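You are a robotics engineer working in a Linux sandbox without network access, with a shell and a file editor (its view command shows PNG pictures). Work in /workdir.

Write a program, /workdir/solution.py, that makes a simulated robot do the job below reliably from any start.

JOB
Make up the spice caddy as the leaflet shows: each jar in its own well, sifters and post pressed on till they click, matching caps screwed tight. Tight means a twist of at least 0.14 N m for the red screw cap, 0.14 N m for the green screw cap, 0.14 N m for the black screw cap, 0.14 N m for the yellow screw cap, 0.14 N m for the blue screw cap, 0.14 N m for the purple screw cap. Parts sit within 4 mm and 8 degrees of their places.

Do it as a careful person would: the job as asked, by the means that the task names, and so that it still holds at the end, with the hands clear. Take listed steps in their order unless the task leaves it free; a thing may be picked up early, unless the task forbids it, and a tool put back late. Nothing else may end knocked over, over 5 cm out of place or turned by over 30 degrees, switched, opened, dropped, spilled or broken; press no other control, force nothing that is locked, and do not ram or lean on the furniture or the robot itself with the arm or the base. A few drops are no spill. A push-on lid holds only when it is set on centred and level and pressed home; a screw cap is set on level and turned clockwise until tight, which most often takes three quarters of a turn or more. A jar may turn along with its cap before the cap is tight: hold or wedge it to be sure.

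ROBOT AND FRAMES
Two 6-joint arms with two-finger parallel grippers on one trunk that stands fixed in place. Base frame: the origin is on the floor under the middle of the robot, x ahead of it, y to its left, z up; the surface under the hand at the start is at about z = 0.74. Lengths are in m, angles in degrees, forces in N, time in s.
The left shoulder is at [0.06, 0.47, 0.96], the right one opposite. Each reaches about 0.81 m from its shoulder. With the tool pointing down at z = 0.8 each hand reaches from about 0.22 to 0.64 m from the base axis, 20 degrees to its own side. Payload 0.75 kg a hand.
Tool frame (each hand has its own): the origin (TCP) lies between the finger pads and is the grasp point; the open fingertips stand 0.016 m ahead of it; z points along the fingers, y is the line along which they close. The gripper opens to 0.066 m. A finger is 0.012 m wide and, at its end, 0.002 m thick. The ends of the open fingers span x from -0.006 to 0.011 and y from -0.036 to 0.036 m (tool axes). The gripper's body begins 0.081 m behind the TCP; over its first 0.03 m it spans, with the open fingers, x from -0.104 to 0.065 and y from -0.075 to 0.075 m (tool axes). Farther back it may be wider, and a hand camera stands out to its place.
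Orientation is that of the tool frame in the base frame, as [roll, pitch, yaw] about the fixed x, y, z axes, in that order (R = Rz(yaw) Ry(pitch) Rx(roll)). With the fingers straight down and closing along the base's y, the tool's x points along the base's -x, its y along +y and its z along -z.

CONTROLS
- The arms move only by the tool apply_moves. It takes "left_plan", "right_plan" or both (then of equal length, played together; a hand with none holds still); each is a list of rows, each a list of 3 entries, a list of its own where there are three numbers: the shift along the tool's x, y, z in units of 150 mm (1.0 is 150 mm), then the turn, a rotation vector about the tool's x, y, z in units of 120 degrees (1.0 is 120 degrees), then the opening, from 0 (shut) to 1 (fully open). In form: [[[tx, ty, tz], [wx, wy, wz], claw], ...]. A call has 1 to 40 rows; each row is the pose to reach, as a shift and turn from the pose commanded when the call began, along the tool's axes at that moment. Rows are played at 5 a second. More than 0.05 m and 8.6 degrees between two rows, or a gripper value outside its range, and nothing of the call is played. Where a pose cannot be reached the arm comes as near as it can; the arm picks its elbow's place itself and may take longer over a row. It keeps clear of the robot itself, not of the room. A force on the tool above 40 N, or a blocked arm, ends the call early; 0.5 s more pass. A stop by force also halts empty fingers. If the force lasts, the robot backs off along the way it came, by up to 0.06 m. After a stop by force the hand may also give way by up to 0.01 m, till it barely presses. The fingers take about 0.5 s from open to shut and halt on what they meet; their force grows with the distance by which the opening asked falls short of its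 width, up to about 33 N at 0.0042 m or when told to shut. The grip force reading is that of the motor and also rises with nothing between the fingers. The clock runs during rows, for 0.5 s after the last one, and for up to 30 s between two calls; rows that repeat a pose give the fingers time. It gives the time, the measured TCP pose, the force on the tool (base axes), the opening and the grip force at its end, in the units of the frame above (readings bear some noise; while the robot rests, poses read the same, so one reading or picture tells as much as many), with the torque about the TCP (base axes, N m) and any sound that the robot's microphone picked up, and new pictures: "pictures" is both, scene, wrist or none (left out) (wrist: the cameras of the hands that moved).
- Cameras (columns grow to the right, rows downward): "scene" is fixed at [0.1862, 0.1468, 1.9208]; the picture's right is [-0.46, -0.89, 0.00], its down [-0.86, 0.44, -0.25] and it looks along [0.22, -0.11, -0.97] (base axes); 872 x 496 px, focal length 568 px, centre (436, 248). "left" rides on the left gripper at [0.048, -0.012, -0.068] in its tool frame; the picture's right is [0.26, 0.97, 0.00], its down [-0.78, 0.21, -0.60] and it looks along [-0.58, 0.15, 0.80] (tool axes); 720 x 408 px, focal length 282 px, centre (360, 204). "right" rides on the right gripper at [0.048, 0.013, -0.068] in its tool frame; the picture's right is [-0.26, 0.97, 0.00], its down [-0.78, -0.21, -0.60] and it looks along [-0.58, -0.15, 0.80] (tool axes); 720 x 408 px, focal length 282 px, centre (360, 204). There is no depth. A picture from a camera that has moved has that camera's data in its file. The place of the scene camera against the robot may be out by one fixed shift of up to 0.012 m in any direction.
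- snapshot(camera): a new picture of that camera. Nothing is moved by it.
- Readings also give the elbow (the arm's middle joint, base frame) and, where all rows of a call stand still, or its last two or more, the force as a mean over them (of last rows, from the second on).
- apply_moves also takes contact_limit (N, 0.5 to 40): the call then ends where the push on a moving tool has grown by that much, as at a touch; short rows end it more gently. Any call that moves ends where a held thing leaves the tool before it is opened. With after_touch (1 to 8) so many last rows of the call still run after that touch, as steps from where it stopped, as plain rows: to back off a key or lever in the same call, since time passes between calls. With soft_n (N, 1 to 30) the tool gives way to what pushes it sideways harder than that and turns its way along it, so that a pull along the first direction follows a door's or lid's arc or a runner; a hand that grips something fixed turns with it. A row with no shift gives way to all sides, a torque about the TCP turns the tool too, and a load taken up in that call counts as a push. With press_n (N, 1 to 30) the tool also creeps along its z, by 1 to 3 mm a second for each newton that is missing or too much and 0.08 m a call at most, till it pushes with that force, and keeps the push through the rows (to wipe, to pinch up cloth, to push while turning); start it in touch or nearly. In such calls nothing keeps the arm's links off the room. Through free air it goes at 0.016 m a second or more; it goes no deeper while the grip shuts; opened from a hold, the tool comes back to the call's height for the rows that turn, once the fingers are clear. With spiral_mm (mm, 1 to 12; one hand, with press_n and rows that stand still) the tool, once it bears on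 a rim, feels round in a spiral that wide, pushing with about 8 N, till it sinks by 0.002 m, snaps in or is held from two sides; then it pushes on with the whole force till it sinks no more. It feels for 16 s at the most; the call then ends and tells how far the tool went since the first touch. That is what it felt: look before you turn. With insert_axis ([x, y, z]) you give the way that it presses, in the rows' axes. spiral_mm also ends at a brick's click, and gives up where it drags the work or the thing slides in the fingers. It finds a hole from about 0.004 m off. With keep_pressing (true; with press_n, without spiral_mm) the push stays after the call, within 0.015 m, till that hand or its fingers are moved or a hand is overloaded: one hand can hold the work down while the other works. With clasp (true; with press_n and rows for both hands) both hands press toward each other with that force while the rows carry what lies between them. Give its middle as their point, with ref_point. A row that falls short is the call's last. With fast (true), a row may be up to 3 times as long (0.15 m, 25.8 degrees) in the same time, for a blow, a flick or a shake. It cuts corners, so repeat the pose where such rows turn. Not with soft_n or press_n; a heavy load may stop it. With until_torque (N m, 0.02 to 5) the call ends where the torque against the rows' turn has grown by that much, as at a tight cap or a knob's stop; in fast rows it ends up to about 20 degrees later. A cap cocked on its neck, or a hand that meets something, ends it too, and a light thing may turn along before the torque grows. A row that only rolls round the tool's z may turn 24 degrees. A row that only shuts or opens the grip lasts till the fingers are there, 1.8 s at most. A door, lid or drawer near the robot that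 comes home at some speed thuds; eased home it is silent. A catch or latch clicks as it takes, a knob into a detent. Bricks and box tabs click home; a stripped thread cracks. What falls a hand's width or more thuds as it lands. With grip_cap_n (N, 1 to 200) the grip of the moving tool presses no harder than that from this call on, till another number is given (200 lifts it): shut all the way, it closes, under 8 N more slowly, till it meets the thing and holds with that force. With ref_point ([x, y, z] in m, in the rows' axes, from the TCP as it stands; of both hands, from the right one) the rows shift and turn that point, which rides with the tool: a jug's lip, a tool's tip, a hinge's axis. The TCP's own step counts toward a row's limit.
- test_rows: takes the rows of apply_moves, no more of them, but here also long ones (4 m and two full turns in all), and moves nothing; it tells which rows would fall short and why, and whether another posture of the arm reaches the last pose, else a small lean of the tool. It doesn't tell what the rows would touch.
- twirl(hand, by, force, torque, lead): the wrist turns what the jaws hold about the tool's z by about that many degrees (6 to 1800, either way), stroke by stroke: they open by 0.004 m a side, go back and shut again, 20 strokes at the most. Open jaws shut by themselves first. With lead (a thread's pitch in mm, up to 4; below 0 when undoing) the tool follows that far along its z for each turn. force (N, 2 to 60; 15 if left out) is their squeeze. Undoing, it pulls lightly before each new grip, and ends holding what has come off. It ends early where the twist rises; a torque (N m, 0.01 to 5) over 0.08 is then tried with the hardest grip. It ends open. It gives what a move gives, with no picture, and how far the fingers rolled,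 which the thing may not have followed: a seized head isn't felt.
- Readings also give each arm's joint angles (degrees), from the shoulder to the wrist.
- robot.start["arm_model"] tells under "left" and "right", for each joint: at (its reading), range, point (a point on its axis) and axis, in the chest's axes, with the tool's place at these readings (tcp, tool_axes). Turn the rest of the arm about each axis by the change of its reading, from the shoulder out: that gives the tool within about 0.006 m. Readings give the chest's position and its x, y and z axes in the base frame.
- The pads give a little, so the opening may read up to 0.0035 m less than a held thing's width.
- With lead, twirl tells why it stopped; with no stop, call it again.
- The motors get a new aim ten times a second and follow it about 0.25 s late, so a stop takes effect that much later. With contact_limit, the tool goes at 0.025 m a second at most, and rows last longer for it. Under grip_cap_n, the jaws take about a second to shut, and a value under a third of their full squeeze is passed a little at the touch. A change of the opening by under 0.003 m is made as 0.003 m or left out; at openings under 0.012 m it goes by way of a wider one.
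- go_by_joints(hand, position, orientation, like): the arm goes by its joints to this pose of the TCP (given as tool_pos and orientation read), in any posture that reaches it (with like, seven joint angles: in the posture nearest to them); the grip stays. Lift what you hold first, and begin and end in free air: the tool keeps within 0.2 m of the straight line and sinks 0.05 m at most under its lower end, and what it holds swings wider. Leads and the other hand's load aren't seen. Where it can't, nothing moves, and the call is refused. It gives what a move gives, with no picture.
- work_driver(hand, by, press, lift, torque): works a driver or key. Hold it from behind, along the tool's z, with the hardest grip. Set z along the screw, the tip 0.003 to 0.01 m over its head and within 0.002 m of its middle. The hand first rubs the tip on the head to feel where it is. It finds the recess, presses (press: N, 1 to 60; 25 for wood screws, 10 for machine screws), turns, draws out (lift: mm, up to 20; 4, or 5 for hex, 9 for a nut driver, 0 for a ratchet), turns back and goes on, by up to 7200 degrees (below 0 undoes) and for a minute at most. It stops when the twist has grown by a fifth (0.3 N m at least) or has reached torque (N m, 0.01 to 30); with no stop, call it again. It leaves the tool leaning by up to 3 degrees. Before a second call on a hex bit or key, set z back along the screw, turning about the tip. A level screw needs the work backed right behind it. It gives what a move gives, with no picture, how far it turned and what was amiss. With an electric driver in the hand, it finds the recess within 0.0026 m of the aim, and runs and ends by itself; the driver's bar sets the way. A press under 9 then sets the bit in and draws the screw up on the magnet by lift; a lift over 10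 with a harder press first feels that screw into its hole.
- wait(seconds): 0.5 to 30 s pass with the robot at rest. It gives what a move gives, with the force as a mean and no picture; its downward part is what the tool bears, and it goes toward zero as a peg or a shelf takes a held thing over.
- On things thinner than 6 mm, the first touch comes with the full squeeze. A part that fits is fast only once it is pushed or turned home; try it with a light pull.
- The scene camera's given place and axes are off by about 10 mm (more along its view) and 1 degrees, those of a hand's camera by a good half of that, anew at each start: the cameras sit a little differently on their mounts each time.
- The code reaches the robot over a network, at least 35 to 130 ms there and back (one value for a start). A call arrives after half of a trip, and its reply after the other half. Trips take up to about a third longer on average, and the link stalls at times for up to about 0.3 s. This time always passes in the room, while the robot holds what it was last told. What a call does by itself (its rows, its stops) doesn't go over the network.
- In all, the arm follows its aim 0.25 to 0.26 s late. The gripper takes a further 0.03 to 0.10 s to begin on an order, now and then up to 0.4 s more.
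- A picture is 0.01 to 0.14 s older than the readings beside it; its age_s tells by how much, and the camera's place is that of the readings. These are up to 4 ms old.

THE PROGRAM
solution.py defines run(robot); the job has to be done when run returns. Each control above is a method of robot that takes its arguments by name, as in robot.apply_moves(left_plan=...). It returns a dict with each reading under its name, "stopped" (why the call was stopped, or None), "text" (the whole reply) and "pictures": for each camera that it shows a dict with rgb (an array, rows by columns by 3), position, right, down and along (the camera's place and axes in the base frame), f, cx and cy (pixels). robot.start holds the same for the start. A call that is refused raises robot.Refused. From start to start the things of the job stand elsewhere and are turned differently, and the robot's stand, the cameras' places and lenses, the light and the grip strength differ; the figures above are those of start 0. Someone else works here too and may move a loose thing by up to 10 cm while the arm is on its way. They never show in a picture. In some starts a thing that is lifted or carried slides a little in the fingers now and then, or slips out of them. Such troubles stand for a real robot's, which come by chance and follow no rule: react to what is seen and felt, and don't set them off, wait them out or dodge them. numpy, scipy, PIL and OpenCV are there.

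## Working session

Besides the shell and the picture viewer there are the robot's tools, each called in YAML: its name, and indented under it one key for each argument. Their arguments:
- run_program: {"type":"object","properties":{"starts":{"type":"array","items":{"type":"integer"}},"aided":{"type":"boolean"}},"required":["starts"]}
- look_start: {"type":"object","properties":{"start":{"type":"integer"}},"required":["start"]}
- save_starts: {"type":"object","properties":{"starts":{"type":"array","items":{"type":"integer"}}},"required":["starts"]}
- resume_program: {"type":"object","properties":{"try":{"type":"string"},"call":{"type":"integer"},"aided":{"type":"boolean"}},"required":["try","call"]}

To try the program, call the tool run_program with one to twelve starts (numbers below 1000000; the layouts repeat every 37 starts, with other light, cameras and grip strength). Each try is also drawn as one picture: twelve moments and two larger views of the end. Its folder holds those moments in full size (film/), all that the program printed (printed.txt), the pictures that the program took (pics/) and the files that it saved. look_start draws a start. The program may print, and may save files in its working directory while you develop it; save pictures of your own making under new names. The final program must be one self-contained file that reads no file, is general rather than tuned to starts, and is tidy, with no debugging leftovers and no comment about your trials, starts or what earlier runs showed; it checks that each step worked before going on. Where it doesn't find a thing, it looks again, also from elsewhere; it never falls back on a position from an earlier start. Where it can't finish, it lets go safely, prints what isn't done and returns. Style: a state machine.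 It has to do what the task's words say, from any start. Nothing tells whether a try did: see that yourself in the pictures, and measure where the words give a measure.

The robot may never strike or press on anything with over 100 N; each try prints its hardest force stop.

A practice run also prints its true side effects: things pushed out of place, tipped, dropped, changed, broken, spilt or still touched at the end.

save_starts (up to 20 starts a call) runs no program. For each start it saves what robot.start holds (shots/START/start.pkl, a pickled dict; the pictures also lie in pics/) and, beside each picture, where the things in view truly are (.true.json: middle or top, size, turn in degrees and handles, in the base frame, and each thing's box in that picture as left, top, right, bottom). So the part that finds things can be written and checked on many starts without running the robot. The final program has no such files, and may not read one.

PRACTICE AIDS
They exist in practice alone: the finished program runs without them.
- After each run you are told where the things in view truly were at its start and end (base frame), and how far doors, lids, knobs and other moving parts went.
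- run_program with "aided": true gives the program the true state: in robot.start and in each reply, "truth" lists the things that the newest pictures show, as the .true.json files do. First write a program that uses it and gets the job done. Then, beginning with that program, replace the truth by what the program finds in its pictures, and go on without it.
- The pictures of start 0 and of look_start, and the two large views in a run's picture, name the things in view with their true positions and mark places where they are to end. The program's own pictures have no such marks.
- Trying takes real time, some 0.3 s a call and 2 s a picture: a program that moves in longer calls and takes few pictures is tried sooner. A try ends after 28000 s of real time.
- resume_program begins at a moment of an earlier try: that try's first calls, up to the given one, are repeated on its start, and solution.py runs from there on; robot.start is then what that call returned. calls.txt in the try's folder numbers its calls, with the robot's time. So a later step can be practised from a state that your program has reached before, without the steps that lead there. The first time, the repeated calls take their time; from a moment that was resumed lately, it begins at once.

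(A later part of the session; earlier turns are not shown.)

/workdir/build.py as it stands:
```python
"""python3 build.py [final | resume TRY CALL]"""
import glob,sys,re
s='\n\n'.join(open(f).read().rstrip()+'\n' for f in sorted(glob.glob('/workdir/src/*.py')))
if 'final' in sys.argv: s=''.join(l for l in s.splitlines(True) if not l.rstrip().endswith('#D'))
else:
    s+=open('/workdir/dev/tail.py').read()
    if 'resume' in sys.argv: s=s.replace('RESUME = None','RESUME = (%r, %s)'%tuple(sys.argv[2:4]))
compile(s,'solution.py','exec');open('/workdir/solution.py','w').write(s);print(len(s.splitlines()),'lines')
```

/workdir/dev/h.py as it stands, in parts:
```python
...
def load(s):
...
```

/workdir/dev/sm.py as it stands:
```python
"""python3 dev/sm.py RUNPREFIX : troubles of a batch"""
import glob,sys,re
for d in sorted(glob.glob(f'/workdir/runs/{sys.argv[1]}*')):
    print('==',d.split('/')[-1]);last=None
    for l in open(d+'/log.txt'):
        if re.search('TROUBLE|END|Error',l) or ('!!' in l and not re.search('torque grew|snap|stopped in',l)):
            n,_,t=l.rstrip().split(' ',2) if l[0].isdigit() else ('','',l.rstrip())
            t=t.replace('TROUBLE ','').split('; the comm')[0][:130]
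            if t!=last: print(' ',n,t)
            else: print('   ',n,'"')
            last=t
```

```bash
cd /workdir && sed -n 2019,2494p solution.py
```

```text
# ---------------------------------------------------------------- the job

PRESS_FORCES = (9, 15, 20, 25, 30)
THREAD_PITCH, STROKE, TIGHT_TWIST = 0.003, rad(160), 0.38
SEATED_WITHIN = {"jar": (0.011, 0.007, 9), "sifter": (0.004, 0.006, 6), "cap": (0.004, 0.003, 6)}
PECKS = np.r_[np.zeros((2, 2)), 0.0026 * turn(2, rad([0, 180, 60, 240, 120, 300]))[:, :2, 0]]
SIDE_GLANCES = ((0.05, 0, -0.015), (0.035, 0, -0.01), (0.025, 0, 0), (-0.03, 0, -0.01))
ASKEW = rad(9)
PASSING_LINE = -0.07
MOST_ROUNDS = 200


class Job:
    """The state machine: each state is a method that returns the next one."""

    def __init__(self, robot):
        self.arms = [Arm(robot, "right"), Arm(robot, "left")]
        self.arm = self.fitter = self.arms[1]
        self.room = Room(self.fitter)
        self.scout = Scout(self.room, self.arms)
        self.part, self.grasp, self.seat, self.goal, self.avoid = self.room.caddy, 0, None, None, ()
        self.surveyed, self.mapped, self.rounds = False, False, 0
        self.faults = Trouble, robot.Refused, ValueError, LookupError, cv2.error

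    # ---- taking stock

    def survey(self):
        """Calibrates both arms and finds everything on the table; is done twice if the map has gaps."""
        scout = self.scout
        for arm in self.arms:
            scout.calibrate_on_caddy(arm)
            scout.scan_side(arm, 10)
        scout.find_prints()
        complete = scout.map_room()
        scout.find_prints()
        scout.find_post()
        self.surveyed, self.mapped = True, complete or self.surveyed
        return self.choose

    def search(self):
        """Looks for a missing part patch by patch, outward from where it or its like was seen last."""
        scout, part, room = self.scout, self.part, self.room
        alike = [p.centre for p in room.things() if p.kind in (part.kind, "caddy")]
        likely = np.r_[(np.mean(alike, 0) if part.last_seen is None else part.last_seen)[:2], 0]
        patches = grid(room.front + np.arange(0.07, 0.5, 0.14), room.wall - np.arange(0.08, TABLE_WIDTH, 0.15), (0,))
        around = np.linspace(-0.06, 0.06, 5)
        for middle in [likely] + sorted(patches, key=lambda place: norm(place - likely)):
            self.arm = self.nearest_arm(middle)
            scout.scan(self.arm, grid(around, around, (TABLE + 0.05,)) + middle, 4)
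            scout.find_prints()
            scout.find_post()
            if part.pose is None and part.kind in TOPS:
                scout.find_tumbled(self.arm, part)
            if part.pose is not None:
                return self.choose
        part.failures += 3
        raise Trouble(f"the {part} is nowhere to be seen")

    def choose(self):
        """Takes up the next part in the leaflet's order."""
        room, missing = self.room, self.scout.missing()
        self.rounds += 1
        if room.caddy.given_up or self.rounds > MOST_ROUNDS:
            return self.finish
        if not self.mapped:
            return self.survey
        if missing:
            self.part = missing[0]
            return self.search
        self.scout.views, self.scout.sightings = [], []
        due = list(filter(room.is_due, room.loose))
        if not due:
            return self.finish
        berth = room.caddy.pose
        if well_reach(berth) > WELL_REACH and not any(p.done for p in room.loose[3:]):
            self.part, berth = room.caddy, caddy_berth(room)
        if berth is None:
            raise Trouble("there is no room for the caddy within reach")
        blockers = [p for p in in_the_way(room, berth) if p.failures < 5]
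        if blockers:
            self.part = min(blockers, key=lambda p: (p.failures, tilt_of(p.pose) > 45))
            self.seat, self.avoid = None, between(room.caddy.pose, berth, 4)
        elif berth is not room.caddy.pose:
            self.seat, self.avoid = berth, ()
        else:
            self.part = min(due, key=attrgetter("rank"))
            self.seat, self.avoid = room.seat_of(self.part), ()
            if room.on_seat(self.part):
                return self.check
        return self.plan

    # ---- fetching a part

    def plan(self):
        """Settles the arm and the grasp. What hems the part in, or lies where it is to be passed on, goes first."""
        room, part = self.room, self.part
        free = any(len(usable_grasps(room, arm, part, part.pose)[0]) for arm in self.arms)
        crowded = np.array([room.front + 0.07, PASSING_LINE]) if free else part.centre[:2]
        gaps = {p: norm(p.centre[:2] - crowded) for p in room.things() if p in room.loose and not p.done}
        neighbours = [p for p in sorted(gaps, key=gaps.get) if gaps[p] < 0.15 and p is not part][:2]
        passed_in_vain = free and part.moves and gaps.get(part, 1) < 0.15
        aside, choice = [*self.avoid, shift(*crowded, TABLE)], None
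        for mover, seat, avoid in [(part, self.seat, self.avoid)] + [(p, None, aside) for p in neighbours]:
            mover.last_seen = mover.centre
            plan = plan_move(room, self.arms, mover, seat, avoid)
            choice = (mover, avoid, plan) if plan else choice
            if plan and (plan[-1] is seat or not passed_in_vain):
                break
        if choice:
            self.part, self.avoid, (self.arm, self.grasp, self.seat) = choice
            part.failures += self.part is not part
            return self.approach
        self.arm = self.nearest_arm(part.centre)
        if part.failures % 3 == 1:
            for doubted in [part] + neighbours:
                self.scout.examine(self.arm, doubted, spread=LOOSE / 3)
        raise Trouble(f"there is no way to take the {part}")

    def approach(self):
        """Looks at the part again from just before it."""
        arm, part, grasps, views = self.arm, self.part, grasps_of(self.part.kind), []
        grasp, back = grasps.poses[self.grasp], shift(z=-BACK_OFF[part.kind])
        stops = arm.joints_for(part.pose @ grasp @ back @ frame(origin=[*SIDE_GLANCES, TCP]))
        handy = (joint_room(stops) > 0) & (self.room.clearance(arm, stops, WIDEST) > 0.015)
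        for joints in [*stops[:-1][handy[:-1]][:1], stops[-1]]:
            self.scout.travel(arm, joints)
            views.append(arm.view())
        fit = self.scout.update(part, views)
        if not fit or not fit.evidence[-1].telling:
            self.scout.examine(arm, part, views[-1:])
            self.scout.travel(arm, arm.joints_for(part.pose @ grasp @ back))
        if norm(part.centre - part.last_seen) > 0.012:
            part.moves += 1
            return self.choose
        arm.open_to(grasps.openings[self.grasp])
        return self.take

    def take(self):
        arm, part, grasps = self.arm, self.part, grasps_of(self.part.kind)
        self.grip(part.pose @ grasps.poses[self.grasp], grasps.widths[self.grasp])
        if part.kind == "caddy":
            return self.slide
        height = SINK[part.kind] + 0.018 if self.room.on_caddy(part) else 0.025
        arm.held, arm.in_hand, arm.sounds = part, inv(grasps.squared[self.grasp]), ""
        self.goal, part.pose = part.pose, None
        self.lift(height)
        return self.deliver

    def slide(self):
        arm, caddy = self.arm, self.part
        hold, bias = inv(caddy.pose) @ arm.pose, arm.bias
        for pushed in in_the_way(self.room, self.seat):
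            pushed.lose()
        try:
            for _ in range(2):
                arm.glide(self.seat @ hold, 0.01)
        finally:
            arm.bias = bias
            self.room.move_caddy(on_table(arm.pose @ inv(hold)))
        self.let_go()
        self.scout.examine(arm, caddy)
        caddy.moves += 1
        caddy.failures += caddy.moves > 2
        return self.choose

    def deliver(self):
        """Decides, from how the part really sits in the hand, whether it goes to its seat or is put down."""
        arm, part = self.arm, self.part
        measured = self.scout.check_hold(arm)
        slid_back = norm(centre_of(part.kind, arm.pose @ arm.in_hand) - centre_of(part.kind, self.goal)) < 0.012
        if slid_back:
            return self.set_down
        if measured and self.seat is not None and not part.given_up:
            goal = self.place_for_held(self.room.seat_of(part))
            if goal is not None:
                self.goal = goal
                return self.insert
        goal = self.place_for_held(None, self.avoid)
        self.goal = self.goal if goal is None else goal
        self.hover(0.025)
        return self.set_down

    def set_down(self):
        arm, part = self.arm, self.part
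        on_edge = part.kind in TOPS and tilt_of(self.goal) > 60
        if self.lower(-0.006 if on_edge else -0.0005, tolerance=0.004) > 0.012:
            raise Trouble(f"something is under the {part}")
        part.moves += 1
        self.let_go()
        part.pose = self.room.settled(part.kind, toppled(part.kind, part.pose) if part.kind in TOPS else part.pose)
        if not self.scout.update(part, [arm.view()]):
            self.scout.examine(arm, part)
        return self.choose

    # ---- fitting it

    def insert(self):
        """Measures the seat afresh and lowers the part onto it."""
        arm, part, room = self.arm, self.part, self.room
        sink, on_seat = SINK[part.kind], inv(room.seat_of(part)) @ self.goal
        self.scout.examine(arm, room.base_of(part), near=self.above_goal(HOVER[part.kind]))
        self.goal = room.seat_of(part) @ on_seat
        self.hover(HOVER[part.kind])
        if part.kind == "post":
            self.lower(HOVER["post"] - 0.022, tolerance=0.002, depth=0.005)
        axis = arm.in_hand[:3, 2]
        for aside in np.diff(PECKS, axis=0, prepend=0):
            self.goal = shift(*aside) @ self.goal
            self.lower(sink + 0.002, tolerance=0.0011, depth=0.002)
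            high = self.lower(sink - 0.005, tolerance=0.0018, longest=0.004)
            if high < sink - 0.0025 and not arm.clicked:
                high = self.lower(-0.001, tolerance=0.004, longest=0.008)
            if high < 0.005 or arm.clicked:
                return self.press_home if part.kind in ("sifter", "post") else self.release
            arm.glide(shift(z=sink + 0.012) @ self.goal @ inv(arm.in_hand), 0.012)
            self.recheck_hold()
            if axis @ arm.in_hand[:3, 2] < np.cos(ASKEW):
                break
        arm.glide(shift(z=HOVER[part.kind] - sink - 0.012) @ arm.pose, 0.012)
        raise Trouble(f"the {part} does not go in")

    def press_home(self):
        self.press_till_click(self.arm.in_hand[:3, 3], PRESS_FORCES[:-1])
        return self.release

    def release(self):
        self.let_go()
        self.part.home = self.arm.clicked
        return self.check

    def check(self):
        """Looks at how the part sits, and at what is left to do about it."""
        part = self.part
        if part.home and part.kind in ("sifter", "post"):
            part.pose, part.done = self.room.seat_of(part), True
            return self.choose
        if part.kind == "post":
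            part.pose = self.room.seat_of(part)
            return self.tamp
        if not any(self.looks_seated() for _ in range(2)):
            part.failures += 1
            return self.plan if not part.given_up else self.choose
        if part.kind == "jar":
            part.pose, part.done = self.room.seat_of(part), True
        return {"jar": self.choose, "sifter": self.tamp, "cap": self.reach_cap}[part.kind]

    def tamp(self):
        """Presses on the part's top with the shut fingertips."""
        arm, part = self.fitter, self.part
        self.arm, top = arm, carry(part.pose, UP * HEIGHTS[part.kind])
        goal = self.from_above(top, 0.0) @ shift(*-FINGERTIP)
        self.scout.travel(arm, arm.joints_for(arm.within_reach(shift(z=0.02) @ goal)))
        arm.open_to(0)
        arm.sounds = ""
        felt = arm.creep(shift(z=-0.008) @ goal, -UP, FINGERTIP, longest=0.008) > 0.002
        if felt:
            self.press_till_click(FINGERTIP, PRESS_FORCES)
        part.home = arm.clicked
        arm.glide(shift(z=0.03) @ goal)
        arm.open_to(WIDEST)
        if part.home:
            return self.check
        if not felt:
            part.lose()
        raise Trouble(f"the {part} did not click")

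    def reach_cap(self):
        """Brings the open hand over the cap on its jar."""
        self.arm = arm = self.fitter
        self.scout.travel(arm, arm.joints_for(arm.within_reach(shift(z=0.035) @ self.round_cap())))
        return self.screw

    def screw(self):
        """Turns the cap clockwise, stroke by stroke, till a fresh grip finds it tight."""
        arm, cap = self.arm, self.part
        for _ in range(8):
            arm.open_to(0.06)
            arm.roll_to(-STROKE, 20)
            if not self.scout.update(cap, [arm.view()]):
                raise Trouble(f"the {cap} is not to be seen on its jar")
            self.grip(self.round_cap(), 2 * CAP_RADIUS)
            arm.press(3)
            if cap.home and self.bears_twist():
                self.let_go()
                return self.check_cap
            cap.home = arm.roll_to(STROKE, until_torque=0.17) and self.bears_twist()
            turned = arm.read[5] + STROKE
            cap.pose = shift(z=-THREAD_PITCH * turned / rad(360)) @ cap.pose @ frame(turn(2, -turned))
            arm.press(0)
        raise Trouble(f"the {cap} does not get tight")

    def check_cap(self):
        """A tight cap is level and has gone down its thread."""
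        cap = self.part
        self.scout.examine(self.arm, cap, spread=LOOSE / 3)
        _, high, tilt = self.misfit()
        if high > -0.0015 or tilt > 6:
            raise Trouble(f"the {cap} is not down on its jar")
        cap.done = True
        return self.choose

    # ---- trouble and the end

    def setback(self, trouble):
        self.part.failures, self.part.trouble = self.part.failures + 1, str(trouble)
        self.arm.shunned.append(self.arm.read)
        return self.recover if self.part.failures < 2 * MOST_FAILURES else self.finish

    def recover(self):
        """Gets the hand clear after a step that failed, with the part if it is still held."""
        arm, part = self.arm, self.arm.held
        arm.ease_off()
        if part and arm.width < 0.008:
            part.last_seen, arm.held = arm.pose[:3, 3], None
        if not arm.held:
            self.let_go()
            return self.choose
        if arm.clicked:
            return self.release
        self.lift(0.03)
        if part.failures % 2 == 0:
            self.seat = None
        return self.deliver if part.failures % 3 else self.abandon

    def abandon(self):
        """Lowers the held part over a free spot till it touches, however it hangs, and lets go."""
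        arm, part, avoid = self.arm, self.arm.held, [self.room.caddy.pose]
        place = self.place_for_held(None, avoid)
        if place is None:
            places, costs = standing_places(self.room, arm, part, avoid)
            goal, rise = self.from_above(places[costs.argmin(), :3, 3] + UP * 0.02, arm.read[5]), HEIGHTS[part.kind]
        else:
            goal, rise = place @ inv(arm.in_hand), 0.05
        self.scout.travel(arm, arm.joints_for(arm.within_reach(shift(z=rise) @ goal)))
        arm.creep(arm.within_reach(goal), -UP, tolerance=0.01, longest=0.01)
        self.let_go()
        part.lose()
        return self.choose

    def finish(self):
        """Puts down what is still held, takes both hands out of the way and tells what is not done."""
        for _, arm in itertools.product(range(2), self.arms):
            try:
                self.arm = arm
                if arm.held:
                    self.abandon()
                self.scout.park(arm)
            except self.faults as trouble:
                print(f"The {arm.side} arm is not parked: {trouble}")
        left = [part for part in self.room.loose if not part.done]
        for part in left:
            print(f"Not done: the {part} ({part.trouble or self.room.caddy.trouble or 'an earlier step is open'})")
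        if not left:
            print("The spice caddy is made up.")

    # ---- motions and measures that the states share

    def nearest_arm(self, point):
        return min(self.arms, key=lambda arm: norm(arm.shoulder - point))

    def place_for_held(self, seat, avoid=()):
        """The best pose for the held part, on a seat or else on the table; None if there is none."""
        arm = self.arm
        hold = inv(arm.in_hand)[None], np.array([arm.width]), np.zeros(1)
        return best_place(self.room, arm, arm.held, hold, seat, avoid)[2]

    def above_goal(self, height):
        """The posture that holds the part this high over where it is to go."""
        return self.arm.joints_for(self.arm.within_reach(shift(z=height) @ self.goal @ inv(self.arm.in_hand)))

    def hover(self, height):
        """Holds the part over where it is to go, once it has stopped shifting in the fingers."""
        for _ in range(3):
            self.scout.travel(self.arm, self.above_goal(height))
            if self.recheck_hold() < 0.003:
                break

    def recheck_hold(self):
        """Gives how far the part has shifted in the fingers; if a round one has spun, its goal spins along."""
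        before = self.arm.in_hand
        self.scout.check_hold(self.arm)
        change = inv(before) @ self.arm.in_hand
        if self.part.kind != "jar":
            self.goal = self.goal @ frame(turn(2, yaw_of(change)))
        return norm(change[:3, 3])

    def lift(self, height):
        """Raises the hand, drawing it away from the wall as far as the window sill demands."""
        arm, room = self.arm, self.room
        ends = [shift(0, -aside, height) @ arm.pose for aside in (0, 0.012, 0.025, 0.045)]
        clear = [self.clearance_to(end, room.things(), ground=False) for end in ends]
        arm.glide(ends[np.argmax(np.minimum(clear, 0.012))], 0.012)

    def clearance_to(self, end, without, **options):
        """How near the arm comes to anything on the straight way to a pose."""
        arm = self.arm
        joints = arm.joints_for(between(arm.pose, arm.within_reach(end), 5)[1:])
        return self.room.clearance(arm, joints, arm.width, without, **options).min()

    def lower(self, height, **care):
        """Lowers the held part to this height over where it is to go; gives the height it got to."""
        arm = self.arm
        return height + arm.creep(shift(z=height) @ self.goal @ inv(arm.in_hand), -UP, arm.in_hand[:3, 3], **care)

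    def round_cap(self):
        """The tool pose that begins a stroke, with the fingertips clear of the jar's shoulders."""
        return self.from_above(self.part.centre + UP * 0.007, -STROKE) @ shift(x=-0.001)

    def from_above(self, point, roll):
        """The tool pose that points straight down at a point, with the last joint at roll."""
        joints = self.arm.joints_for(self.arm.within_reach(frame(pointing(0), point)))
        return frame(self.arm.tool_at(np.r_[joints[:5], roll])[:3, :3], point)

    def misfit(self):
        """How far the part is beside and above its seat, and by how many degrees it leans."""
        offset = (self.part.pose - self.room.seat_of(self.part))[:3, 3]
        return norm(offset[:2]), offset[2], tilt_of(self.part.pose)

    def looks_seated(self):
        self.scout.examine(self.arm, self.part, spread=LOOSE / 3)
        return np.less_equal(self.misfit(), SEATED_WITHIN[self.part.kind]).all()

    def grip(self, goal, width):
        """Brings the open fingers to the goal and shuts them on something of this width."""
        arm = self.arm
        short = arm.creep(goal, goal[:3, 2], tolerance=0.0013)
        if short > 0.004:
            raise Trouble(f"the fingers did not get round the {self.part}")
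        if short > 0.001:
            arm.press(0)
        if short < -0.003:
            arm.creep(goal, -goal[:3, 2], tolerance=0.0013, depth=0.002)
        arm.open_to(0)
        if not -0.004 < arm.width - width < 0.0015:
            raise Trouble(f"the fingers did not close on the {self.part}")

    def let_go(self):
        """Takes the push off, opens a little, backs off and opens wide."""
        arm, room = self.arm, self.room
        arm.press(0)
        if arm.held:
            arm.held.pose, arm.held = arm.pose @ arm.in_hand, None
        arm.open_to(arm.width + 0.012)
        if room.clearance(arm, arm.read[None], WIDEST)[0] < 0.02:
            ways = unit(UP * np.array([[0], [1], [9]]) - arm.pose[:3, 2]) * BACK_OFF[self.part.kind]
            ends = [shift(*way) @ arm.pose for way in ways]
            clear = [self.clearance_to(end, [self.part]) for end in ends]
            arm.glide(ends[np.argmax(np.minimum(clear, 0.012) - (0, 0.003, 0.005))], 0.015)
        arm.open_to(WIDEST)

    def press_till_click(self, point, forces):
        """Presses ever harder, unless the part gives way without a click."""
        arm, lowest = self.arm, self.arm.pose[2, 3] - SINK[self.part.kind]
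        for force in forces:
            if not arm.clicked and arm.pose[2, 3] > lowest:
                arm.press(force, point)

    def bears_twist(self):
        """Turns on by small steps; gives whether the cap then holds against the full twist."""
        arm = self.arm
        for _ in range(14):
            arm.roll_to(min(arm.aim[5] + rad(1.3), JOINT_HIGH[5]))
            if arm.twist >= TIGHT_TWIST:
                return True
        return False


def run(robot):
    job = Job(robot)
    state = job.choose
    while state != job.finish:
        try:
            state = state()
        except job.faults as trouble:
            state = job.setback(trouble)
    job.finish()
```

```bash
cd /workdir && python3 build.py
```

```text
2615 lines
```

run_program:
  starts: [422,414,419]
  aided: true

```text
start 422: the program ran to its end; ended at 2100 s after 1535 calls; force stops 1, the hardest at 45 N; side effects: none; picture: runs/037_start422/film.png
truly, at the start (base frame, m): spice caddy middle [0.556, 0.045, 0.769], turned -90.0 degrees; square paprika jar middle [0.659, 0.217, 0.792], turned -171.0 degrees; square thyme jar middle [0.586, 0.339, 0.802], turned -77.0 degrees; square pepper jar middle [0.356, 0.203, 0.792], turned 128.0 degrees; square mustard jar middle [0.553, 0.454, 0.802], turned -85.0 degrees; square salt jar middle [0.345, 0.356, 0.802], turned 53.0 degrees; square onion jar middle [0.456, 0.593, 0.762], turned 65.0 degrees; sifter middle [0.358, -0.288, 0.756], turned -12.0 degrees; red screw cap middle [0.665, -0.285, 0.763], turned -35.0 degrees; sifter middle [0.571, -0.169, 0.753], turned -178.0 degrees; green screw cap middle [0.455, -0.253, 0.763], turned 23.0 degrees; sifter middle [0.366, -0.074, 0.746],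 turned -135.0 degrees; black screw cap middle [0.412, -0.363, 0.763], turned 9.0 degrees; sifter middle [0.396, -0.145, 0.746], turned -122.0 degrees; yellow screw cap middle [0.546, -0.369, 0.763], turned -90.0 degrees; sifter middle [0.393, -0.456, 0.746], turned -161.0 degrees
truly, at the end (base frame, m): spice caddy middle [0.415, 0.137, 0.769], turned -89.0 degrees; square paprika jar middle [0.368, 0.216, 0.802], turned 88.0 degrees; square thyme jar middle [0.369, 0.136, 0.802], turned 178.0 degrees; square pepper jar middle [0.369, 0.056, 0.802], turned 88.0 degrees; square mustard jar middle [0.46, 0.217, 0.802], turned 178.0 degrees; square salt jar middle [0.461, 0.137, 0.802], turned 88.0 degrees; square onion jar middle [0.461, 0.057, 0.802], turned 178.0 degrees; red screw cap middle [0.368, 0.216, 0.847], turned -167.0 degrees; green screw cap middle [0.369, 0.136, 0.847], turned -122.0 degrees; black screw cap middle [0.369, 0.056, 0.847], turned 179.0 degrees; yellow screw cap middle [0.46, 0.217, 0.847], turned 163.0 degrees; blue screw cap middle [0.461, 0.137, 0.847], turned -136.0 degrees; purple screw cap middle [0.461, 0.057, 0.847], turned -18.0 degrees; carrying post middle [0.415, 0.137, 0.847], turned -48.0 degrees; slate board middle [0.497, 0.408, 0.745], turned -92.0 degrees; tea light middle [0.45, -0.617, 0.748], turned -90.0 degrees
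The spice caddy is made up.

start 414: the program ran to its end; ended at 2233 s after 1564 calls; force stops 0; side effects: none; picture: runs/037_start414/film.png
truly, at the start (base frame, m): spice caddy middle [0.555, 0.042, 0.769], turned -90.0 degrees; square paprika jar middle [0.53, 0.214, 0.792], turned 171.0 degrees; square thyme jar middle [0.519, 0.281, 0.802], turned -1.0 degrees; square pepper jar middle [0.708, 0.437, 0.792], turned -132.0 degrees; square mustard jar middle [0.554, 0.431, 0.802], turned -84.0 degrees; square salt jar middle [0.381, 0.409, 0.802], turned 24.0 degrees; square onion jar middle [0.427, 0.197, 0.762], turned -85.0 degrees; sifter middle [0.641, -0.353, 0.756], turned -67.0 degrees; red screw cap middle [0.634, -0.141, 0.753], turned 132.0 degrees; sifter middle [0.592, -0.489, 0.746], turned -85.0 degrees; green screw cap middle [0.498, -0.442, 0.753], turned 80.0 degrees; sifter middle [0.446, -0.207, 0.756], turned 0.0 degrees; black screw cap middle [0.716, -0.314, 0.753], turned -143.0 degrees; sifter middle [0.346, -0.124, 0.746], turned 127.0 degrees; yellow screw cap middle [0.546, -0.369, 0.763], turned -90.0 degrees; sifter middle [0.357, -0.009, 0.746], turned -65.0 degrees
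truly, at the end (base frame, m): spice caddy middle [0.404, 0.128, 0.769], turned -90.0 degrees; square paprika jar middle [0.358, 0.208, 0.802], turned 87.0 degrees; square thyme jar middle [0.358, 0.128, 0.802], turned 87.0 degrees; square pepper jar middle [0.357, 0.048, 0.802], turned -93.0 degrees; square mustard jar middle [0.45, 0.208, 0.802], turned 177.0 degrees; square salt jar middle [0.45, 0.128, 0.802], turned -93.0 degrees; square onion jar middle [0.45, 0.048, 0.802], turned 178.0 degrees; red screw cap middle [0.358, 0.208, 0.847], turned -95.0 degrees; green screw cap middle [0.358, 0.128, 0.847], turned 53.0 degrees; black screw cap middle [0.357, 0.048, 0.847], turned -152.0 degrees; yellow screw cap middle [0.45, 0.208, 0.847], turned 98.0 degrees; blue screw cap middle [0.45, 0.128, 0.847], turned -48.0 degrees; purple screw cap middle [0.45, 0.048, 0.847], turned -59.0 degrees; carrying post middle [0.404, 0.128, 0.847], turned -62.0 degrees; slate board middle [0.499, 0.384, 0.745], turned -91.0 degrees; tea light middle [0.45, -0.617, 0.748], turned -90.0 degrees
The spice caddy is made up.

start 419: the program ran to its end; ended at 2071 s after 1517 calls; force stops 0; side effects: none; picture: runs/037_start419/film.png
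truly, at the start (base frame, m): spice caddy middle [0.535, 0.039, 0.769], turned -94.0 degrees; square paprika jar middle [0.42, 0.257, 0.792], turned 117.0 degrees; square thyme jar middle [0.353, 0.471, 0.802], turned 57.0 degrees; square pepper jar middle [0.328, 0.304, 0.802], turned -47.0 degrees; square mustard jar middle [0.533, 0.436, 0.802], turned -91.0 degrees; square salt jar middle [0.536, 0.209, 0.779], turned -100.0 degrees; square onion jar middle [0.305, 0.131, 0.792], turned -171.0 degrees; sifter middle [0.416, -0.213, 0.756], turned 60.0 degrees; red screw cap middle [0.393, -0.451, 0.753], turned -147.0 degrees; sifter middle [0.302, 0.042, 0.746], turned 154.0 degrees; green screw cap middle [0.367, -0.307, 0.763], turned -171.0 degrees; sifter middle [0.367, -0.026, 0.746], turned -88.0 degrees; black screw cap middle [0.614, -0.406, 0.76], turned -14.0 degrees; sifter middle [0.722, -0.267, 0.746], turned 147.0 degrees; yellow screw cap middle [0.496, -0.369, 0.763], turned -90.0 degrees; sifter middle [0.578, -0.297, 0.756], turned -62.0 degrees
truly, at the end (base frame, m): spice caddy middle [0.399, 0.128, 0.769], turned -94.0 degrees; square paprika jar middle [0.359, 0.211, 0.802], turned 173.0 degrees; square thyme jar middle [0.353, 0.131, 0.802], turned -7.0 degrees; square pepper jar middle [0.347, 0.051, 0.802], turned -7.0 degrees; square mustard jar middle [0.45, 0.204, 0.802], turned 173.0 degrees; square salt jar middle [0.445, 0.124, 0.802], turned -7.0 degrees; square onion jar middle [0.439, 0.045, 0.802], turned -97.0 degrees; red screw cap middle [0.359, 0.211, 0.847], turned 68.0 degrees; green screw cap middle [0.353, 0.131, 0.847], turned 25.0 degrees; black screw cap middle [0.347, 0.051, 0.847], turned -128.0 degrees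; yellow screw cap middle [0.45, 0.204, 0.847], turned 143.0 degrees; blue screw cap middle [0.445, 0.124, 0.847], turned 54.0 degrees; purple screw cap middle [0.439, 0.045, 0.847], turned -143.0 degrees; carrying post middle [0.399, 0.128, 0.847], turned -55.0 degrees; slate board middle [0.472, 0.397, 0.745], turned -98.0 degrees; tea light middle [0.4, -0.617, 0.748], turned -90.0 degrees
The spice caddy is made up.
```

```bash
cd /workdir && cp src_final_036.py solution.py && python3 dev/sm.py 037; cat dev/lg.py
```

```text
== 037_start414
  903 salt cap the arm fell short
  1483 post the fingers did not get round the post
  1564 END real 1726 cpu 193 rss 345
== 037_start419
  169 mustard sifter the mustard sifter is not where it was
  1517 END real 1556 cpu 135 rss 212
== 037_start422
  241 onion jar there is no clear way
  250 onion jar stopped in row 2 (left hand): the force on the tool passed its limit at 45 N (the readings are from after the stop)
  1535 END real 1633 cpu 155 rss 216
"""python3 dev/lg.py RUNDIR a b [r] : log lines of calls a..b; r = raw replies"""
import sys,re,pickle
d,a,b=sys.argv[1],int(sys.argv[2]),int(sys.argv[3])
if 'r' in sys.argv[4:]:
    R=pickle.load(open(f'/workdir/runs/{d}/dump.pkl','rb'))['replies'];h='right' if 'R' in sys.argv else 'left';key=[x for x in sys.argv[4:] if len(x)>1]
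    for n in range(a,b+1):
        r=R[n-1];print(n,r[h+'_joint angles'][:2]+r[h+'_joint angles'][3:],r[h+'_tool_pos'],[round(x) for x in r[h+'_contact_force']],r[h+'_ft_torque'][2],r[h+'_width'],*[(t['centre'],t['yaw'],t['tilt']) for k in key for t in r.get('truth',[]) if k in t['name']])
else:
    for l in open(f'/workdir/runs/{d}/log.txt'):
        if l[0].isdigit() and a<=int(l.split()[0])<=b and ('STATE' not in l or 's' in sys.argv): print(re.sub(r' +',' ',re.sub(r'^(\d+) \d+',r'\1',l.rstrip()))[:160])
```

```bash
cd /workdir && python3 dev/lg.py 037_start422 205 300 s; python3 dev/lg.py 037_start422 228 262 r onion; ls runs/037_start422/pics | grep png | awk -F_ '$1>=215 && $1<=275' | sort -n | tr '\n' ' '
```

```text
205 update mustard jar p0.0/0.0 o0.65/67 w2 [0.546 0.4558 0.8026] t2.4 err[-7 2 1] tt0 #22 moved [2.3 0.8 0.6]
206 STATE take mustard jar left
211 creep 41.3/1.8 20.5/0.7 7.1/0.8 1.2/2.1 0.5/0.8 [-4. 0. 1.]
212 grip 0.0429
213 STATE deliver mustard jar left
214 hold mustard jar p1.0/1.0 o0.79/40 w1 [0.5447 0.4559 0.823 ] t0.3 err[-7 2 -1] tt0 #23 slid [-0.6 2.3 1.1 -1.3 0.1 1.9] 0.0429
214 STATE insert mustard jar left
218 update caddy p3.0/4.0 o0.00/0 w2 [0.4073 0.1372 0.7577] t0.3 err[-8 0 -1] tt0 #25 moved [ 0.2 -0.1 0.3]
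220 update caddy p4.5/6.5 o0.00/0 w3 [0.4073 0.137 0.7576] t0.4 err[-8 0 -1] tt0 #26 moved [ 0. -0.2 -0.1]
222 hold mustard jar p1.0/1.0 o0.81/40 w1 [0.4515 0.2186 0.8433] t0.5 err[-8 1 -2] tt1 #27 slid [-0.2 0.3 -0.3 -0. 0. -0. ] 0.0429
228 creep 6.1/2.2 4.1/0.8 0.6/2.0 -0.0/1.7 -1.0/2.1 -0.8/0.3 [ 1. 0. -1.]
229 creep 0.0/0.7 [-2. 2. -1.]
233 creep 15.9/0.9 8.1/1.1 1.9/0.9 0.8/0.3 [ 1. -1. 8.]
233 STATE release mustard jar left
237 STATE check mustard jar left
241 update mustard jar p2.0/2.0 o0.81/95 w2 [0.4526 0.2169 0.8007] t1.4 err[-6 1 -1] tt0 #29 moved [ 1.1 -0.8 -0.1]
241 check mustard jar [ 1.5 -0.2 1.4] False
241 STATE choose mustard jar left
241 STATE plan onion jar left
241 plans onion jar [(26.6, 'left', 120, False)]
241 STATE approach onion jar left
241 route margin 0.002 False 66 [0.026 0.007] [[0.51, 0.2, 0.86], [0.45, 0.57, 0.82]]
241 TROUBLE onion jar there is no clear way
241 STATE recover onion jar left
243 STATE choose onion jar left
243 STATE plan onion jar left
243 plans onion jar [(26.7, 'left', 120, False)]
243 STATE approach onion jar left
243 route margin 0.0025 True 34 [0.027 0.007] [[0.51, 0.2, 0.87], [0.45, 0.57, 0.82]]
246 update onion jar p1.0/1.0 o0.79/24 w1 [0.4487 0.5934 0.7617] t89.5 err[-7 0 0] tt90 #30 moved [-1.5 -1.4 -0.6]
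247 STATE take onion jar left
250 !! None stopped in row 2 (left hand): the force on the tool passed its limit at 45 N (the readings are from after the stop); the commanded pose is now the m
250 TROUBLE onion jar stopped in row 2 (left hand): the force on the tool passed its limit at 45 N (the readings are from after the stop); the commanded pose is
250 STATE recover onion jar left
254 STATE choose onion jar left
254 STATE plan onion jar left
254 plans onion jar [(25.3, 'left', 120, False)]
254 STATE approach onion jar left
254 route margin 0.0013 True 0 [0.011 0.006] [[0.45, 0.54, 0.84], [0.44, 0.57, 0.82]]
256 update onion jar p1.0/1.0 o0.76/24 w1 [0.45 0.5977 0.7611] t88.8 err[-8 2 -1] tt90 #31 moved [ 3.1 3.7 -1.2]
257 STATE take onion jar left
263 creep 41.7/3.0 19.3/1.6 7.4/1.8 2.7/2.4 1.2/0.4 -0.8/0.5 [-4. -0. 2.]
264 grip 0.0433
265 STATE deliver onion jar left
266 hold onion jar p1.0/1.0 o0.42/19 w1 [0.451 0.5551 0.7868] t88.6 err[-7 2 -1] tt90 #36 slid [ 1.7 0. 0. -1. 0.8 -0.7] 0.0433
266 route margin 0.0028 True 0 [-0.003 0.028] [[0.45, 0.56, 0.79], [0.56, 0.46, 0.8]]
269 hold onion jar p1.0/1.0 o0.71/19 w1 [0.5666 0.4582 0.7912] t87.4 err[-7 1 -1] tt91 #41 slid [-0.2 -2.4 0.5 -0.6 0.2 -0.1] 0.0433
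269 STATE set_down onion jar left
271 creep 3.6/0.7 0.5/0.4 [13. 2. -3.]
276 update onion jar p1.0/1.0 o0.75/24 w1 [0.5714 0.4617 0.7718] t90.5 err[-6 2 0] tt90 #42 moved [3.3 0.7 0.5]
276 STATE choose onion jar left
276 STATE plan onion jar left
276 plans onion jar [(9.2, 'left', 45, True)]
276 STATE approach onion jar left
280 update onion jar p2.0/2.0 o0.93/80 w2 [0.5702 0.4615 0.7711] t90.5 err[-7 2 -1] tt90 #43 moved [-0.9 -0.8 -0.7]
281 STATE take onion jar left
289 creep 45.2/2.5 26.0/2.8 14.2/2.7 8.3/1.9 5.4/0.6 3.2/0.5 0.3/2.2 -0.4/0.7 [-6. 2. 3.]
290 grip 0.0429
291 STATE deliver onion jar left
292 hold onion jar p0.5/0.5 o0.84/26 w1 [0.5682 0.462 0.7935] t90.5 err[-7 1 0] tt89 #44 slid [ 0.4 0.7 0. 0. 0.3 -0.8] 0.0429
292 STATE insert onion jar left
296 update caddy p2.5/3.5 o0.00/0 w2 [0.4072 0.1373 0.7576] t0.3 err[-8 0 -1] tt0 #46 moved [-0.1 0.3 -0. ]
298 update caddy p4.0/5.0 o0.00/0 w3 [0.4073 0.1373 0.7581] t0.6 err[-8 0 0] tt0 #47 moved [0.2 0. 0.5]
300 update caddy p4.5/5.5 o0.00/0 w4 [0.4073 0.1374 0.7581] t0.7 err[-8 0 0] tt0 #48 moved [ 0. 0. -0.]
228 [31.2, 29.1, 89.4, 2.5, 58.7, -56.3] [0.4593, 0.2194, 0.8511] [1, 0, -1] -0.06 0.0429 ([0.456, 0.593, 0.762], 65.0, 90)
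229 [31.2, 29.8, 89.4, 2.5, 58.3, -56.5] [0.4593, 0.2196, 0.8449] [-2, 2, -1] 0.04 0.0429 ([0.456, 0.593, 0.762], 65.0, 90)
230 [31.2, 30.7, 89.4, 2.5, 57.4, -56.7] [0.4603, 0.219, 0.838] [-2, 1, 1] -0.02 0.0429 ([0.456, 0.593, 0.762], 65.0, 90)
231 [31.2, 31.3, 90.1, 2.5, 56.0, -56.6] [0.4603, 0.2192, 0.8302] [1, -1, 1] -0.04 0.0429 ([0.456, 0.593, 0.762], 65.0, 90)
232 [31.2, 31.9, 90.2, 2.6, 55.6, -56.7] [0.4591, 0.2196, 0.8239] [0, 2, 0] 0.03 0.0429 ([0.456, 0.593, 0.762], 65.0, 90)
233 [31.2, 32.0, 90.4, 2.7, 55.0, -56.7] [0.4596, 0.2192, 0.8229] [1, -1, 8] -0.06 0.0429 ([0.456, 0.593, 0.762], 65.0, 90)
234 [31.2, 31.9, 90.4, 2.7, 55.0, -56.7] [0.4595, 0.2192, 0.823] [0, 0, 2] -0.05 0.0429 ([0.456, 0.593, 0.762], 65.0, 90)
235 [31.2, 31.9, 90.4, 2.7, 54.7, -56.7] [0.4606, 0.2184, 0.8232] [2, 0, 0] -0.05 0.0551 ([0.456, 0.593, 0.762], 65.0, 90)
236 [30.7, 25.6, 87.2, 2.6, 63.6, -56.6] [0.462, 0.2213, 0.8892] [-1, 0, -3] 0.02 0.0551 ([0.456, 0.593, 0.762], 65.0, 90)
237 [30.7, 25.6, 87.2, 2.5, 63.6, -56.5] [0.4624, 0.2215, 0.8901] [1, -1, -2] -0.08 0.0661 ([0.456, 0.593, 0.762], 65.0, 90)
238 [37.8, 22.1, 93.4, 9.9, 71.6, -52.7] [0.3682, 0.1894, 0.8909] [0, -2, 1] 0.03 0.0661 ([0.456, 0.593, 0.762], 65.0, 90)
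239 [37.8, 22.1, 93.5, 10.0, 71.5, -52.7] [0.368, 0.1894, 0.89] [0, 0, 3] 0.01 0.0661 ([0.456, 0.593, 0.762], 65.0, 90)
240 [32.1, 51.4, 46.9, -2.2, 91.8, -135.8] [0.5164, 0.1934, 0.8612] [0, -2, 2] 0.05 0.0661 ([0.456, 0.593, 0.762], 65.0, 90)
241 [32.0, 51.4, 47.4, -2.2, 91.4, -135.8] [0.5158, 0.1939, 0.8586] [0, -1, 2] 0.05 0.0661 ([0.456, 0.593, 0.762], 65.0, 90)
242 [32.0, 51.4, 46.7, -2.1, 92.2, -135.8] [0.5156, 0.1939, 0.862] [-9, 5, 0] 0.01 0.0661 ([0.456, 0.593, 0.762], 65.0, 90)
243 [32.0, 51.4, 46.4, -2.1, 92.6, -135.8] [0.5158, 0.194, 0.8637] [-8, 5, -1] -0.01 0.0661 ([0.456, 0.593, 0.762], 65.0, 90)
244 [19.3, 7.4, 104.1, 14.9, 60.4, -15.4] [0.4296, 0.2936, 0.9477] [6, -3, 0] -0.1 0.0661 ([0.456, 0.593, 0.762], 65.0, 90)
245 [2.1, 27.2, 108.1, -38.6, 53.5, 103.0] [0.4591, 0.5553, 0.8136] [-5, 0, 2] 0.01 0.0661 ([0.456, 0.593, 0.762], 65.0, 90)
246 [2.1, 27.3, 108.1, -38.6, 53.4, 103.3] [0.4594, 0.5554, 0.813] [-4, 0, 2] -0.03 0.0661 ([0.456, 0.593, 0.762], 65.0, 90)
247 [2.1, 27.3, 108.1, -38.9, 53.2, 103.8] [0.4601, 0.5559, 0.8133] [-3, -1, 2] 0.05 0.054 ([0.456, 0.593, 0.762], 65.0, 90)
248 [1.1, 29.5, 108.9, -42.0, 50.2, 106.1] [0.4597, 0.5653, 0.7957] [1, 0, 2] 0.02 0.054 ([0.456, 0.593, 0.762], 65.0, 90)
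249 [1.0, 30.0, 109.1, -44.0, 49.3, 106.6] [0.4629, 0.5684, 0.7943] [-6, -9, 27] 0.45 0.0555 ([0.459, 0.596, 0.762], 163.0, 90)
250 [1.2, 29.7, 109.3, -44.3, 49.4, 106.8] [0.4628, 0.5679, 0.7951] [-2, -1, 5] 0.04 0.0543 ([0.459, 0.596, 0.762], 178.0, 90)
251 [1.1, 29.9, 109.4, -44.8, 49.1, 107.0] [0.4633, 0.5685, 0.7942] [-4, -10, 27] 0.34 0.0547 ([0.459, 0.596, 0.762], 163.0, 90)
252 [1.2, 29.8, 109.4, -44.7, 49.2, 107.0] [0.4629, 0.5682, 0.7947] [-5, -6, 14] 0.14 0.0547 ([0.459, 0.596, 0.762], 162.0, 90)
253 [1.1, 29.8, 109.4, -44.8, 48.8, 107.0] [0.4641, 0.5678, 0.7947] [0, -4, 7] 0.23 0.0657 ([0.457, 0.596, 0.763], 158.0, 90)
254 [5.3, 23.5, 108.5, -39.3, 56.5, 103.9] [0.4607, 0.5393, 0.8409] [-1, 0, -4] 0.01 0.0657 ([0.458, 0.596, 0.762], 68.0, 90)
255 [-0.6, 19.2, 122.0, -49.5, 36.6, 111.5] [0.4424, 0.5644, 0.8165] [5, -1, -3] -0.05 0.0657 ([0.458, 0.596, 0.762], 68.0, 90)
256 [-0.6, 19.1, 122.3, -49.8, 36.2, 111.6] [0.4422, 0.564, 0.8163] [6, 0, -3] 0.01 0.0657 ([0.458, 0.596, 0.762], 68.0, 90)
257 [-0.6, 19.1, 122.3, -49.8, 36.2, 111.6] [0.4421, 0.564, 0.8163] [5, 0, -3] 0.0 0.0657 ([0.458, 0.596, 0.762], 68.0, 90)
258 [-1.4, 24.7, 118.6, -51.5, 36.8, 113.6] [0.4523, 0.5731, 0.7946] [-6, -1, 2] -0.06 0.0657 ([0.458, 0.596, 0.762], 68.0, 90)
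259 [-3.3, 28.2, 117.1, -54.3, 34.9, 115.3] [0.457, 0.5857, 0.7765] [-4, 0, 2] 0.02 0.0657 ([0.458, 0.596, 0.762], 68.0, 90)
260 [-4.4, 29.8, 117.1, -56.0, 33.5, 116.6] [0.4555, 0.5922, 0.7661] [-4, 0, 2] 0.03 0.0657 ([0.458, 0.596, 0.762], 68.0, 90)
261 [-4.4, 30.7, 117.1, -58.0, 33.3, 118.5] [0.4557, 0.5937, 0.7615] [-5, -1, 4] 0.02 0.0657 ([0.458, 0.596, 0.762], 68.0, 90)
262 [-4.8, 30.7, 117.1, -58.7, 32.5, 118.8] [0.458, 0.5955, 0.7613] [-2, 0, 1] 0.05 0.0657 ([0.458, 0.596, 0.762], 68.0, 90)
215_left.png 232_left.png 234_left.png 236_left.png 238_left.png 248_left.png 250_left.png 252_left.png 255_left.png 257_left.png 274_left.png 
```

```bash
cd /workdir && python3 - <<'E'
from PIL import Image
import json
ns=[248,250,252,255]
im=Image.new('RGB',(1440,816))
for i,n in enumerate(ns):
    im.paste(Image.open(f'runs/037_start422/pics/{n}_left.png'),(720*(i%2),408*(i//2)))
    print(n,json.load(open(f'runs/037_start422/pics/{n}_left.json'))['position'])
im.save('v/stop422.png')
E
grep -n "def creep" -A42 solution.py; ls runs/037_start422/pics | grep left.png | awk -F_ '$1>=240 && $1<=300' | sort -n | tr '\n' ' '
```

```text
248 [0.4967, 0.4361, 0.9093]
250 [0.2781, 0.1349, 0.9628]
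252 [0.2925, 0.1174, 0.932]
255 [0.2969, 0.1876, 0.9567]
1184:    def creep(self, goal, way, point=TCP, tolerance=0.0015, longest=0.02, depth=0.001):
1185-        """Steps along way to the goal, keeping a point on the line; gives how far short it stalled."""
1186-        def offsets():
1187-            error = carry(goal - self.pose, point)
1188-            return error @ way, norm(error - error @ way * way)
1189-
1190-        push, (ahead, aside) = 0.0, offsets()
1191-        for count in range(16):
1192-            in_line = aside < tolerance * max(1, count / 8)
1193-            if (ahead < depth and in_line) or push > 6:
1194-                break
1195-            step = min(max(ahead * 0.6, 0.003), ahead, longest) if in_line else min((ahead - 0.001) / 2, longest)
1196-            step = max(step, 0.0016) if in_line else max(step, min(0, ahead + 0.002))
1197-            meant = self.nudge(shift(*way * (step - ahead)) @ goal, point, way, push)
1198-            before, (ahead, aside) = ahead, offsets()
1199-            stuck = meant > 0.0007 and before - ahead < meant / 4
1200-            push = (push + (4 if self.force @ way < -7 else 1.5)) * stuck
1201-        return ahead
1202-
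1203-    def press(self, force, point=TCP):
1204-        """Bears straight down with about that force (N) from where the tool is."""
1205-        load = -force * self.jacobian(point)[5] / STIFFNESS
1206-        self.sweep([self.read + self.bias + load + np.sign(load) * PLAY * (0, 1, 1, 0, 0, 0)], 0.01)
1207-
1208-    def ease_off(self):
1209-        """Stops pushing, and goes a little way back if the last move ran into something."""
1210-        self.bias = SAG
1211-        try:
1212-            if self.way_back is None:
1213-                self.press(0)
1214-            else:
1215-                self.follow(self.way_back, 0.012)
1216-        finally:
1217-            self.way_back = None
1218-
1219-    def roll_to(self, angle, step=10, **options):
1220-        """Turns the last joint alone, by step degrees a row; gives whether that was stopped."""
1221-        ends = np.array([self.aim, np.r_[self.aim[:5], angle]])
1222-        return bool(self.play(in_steps(ends, rad(step))[1:], **options)["stopped"])
1223-
1224-    def open_to(self, width):
1225-        claw, self.claw = self.claw, float(min(1, width / WIDEST))
1226-        if claw != self.claw:
248_left.png 250_left.png 252_left.png 255_left.png 257_left.png 274_left.png 277_left.png 283_left.png 293_left.png 
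```

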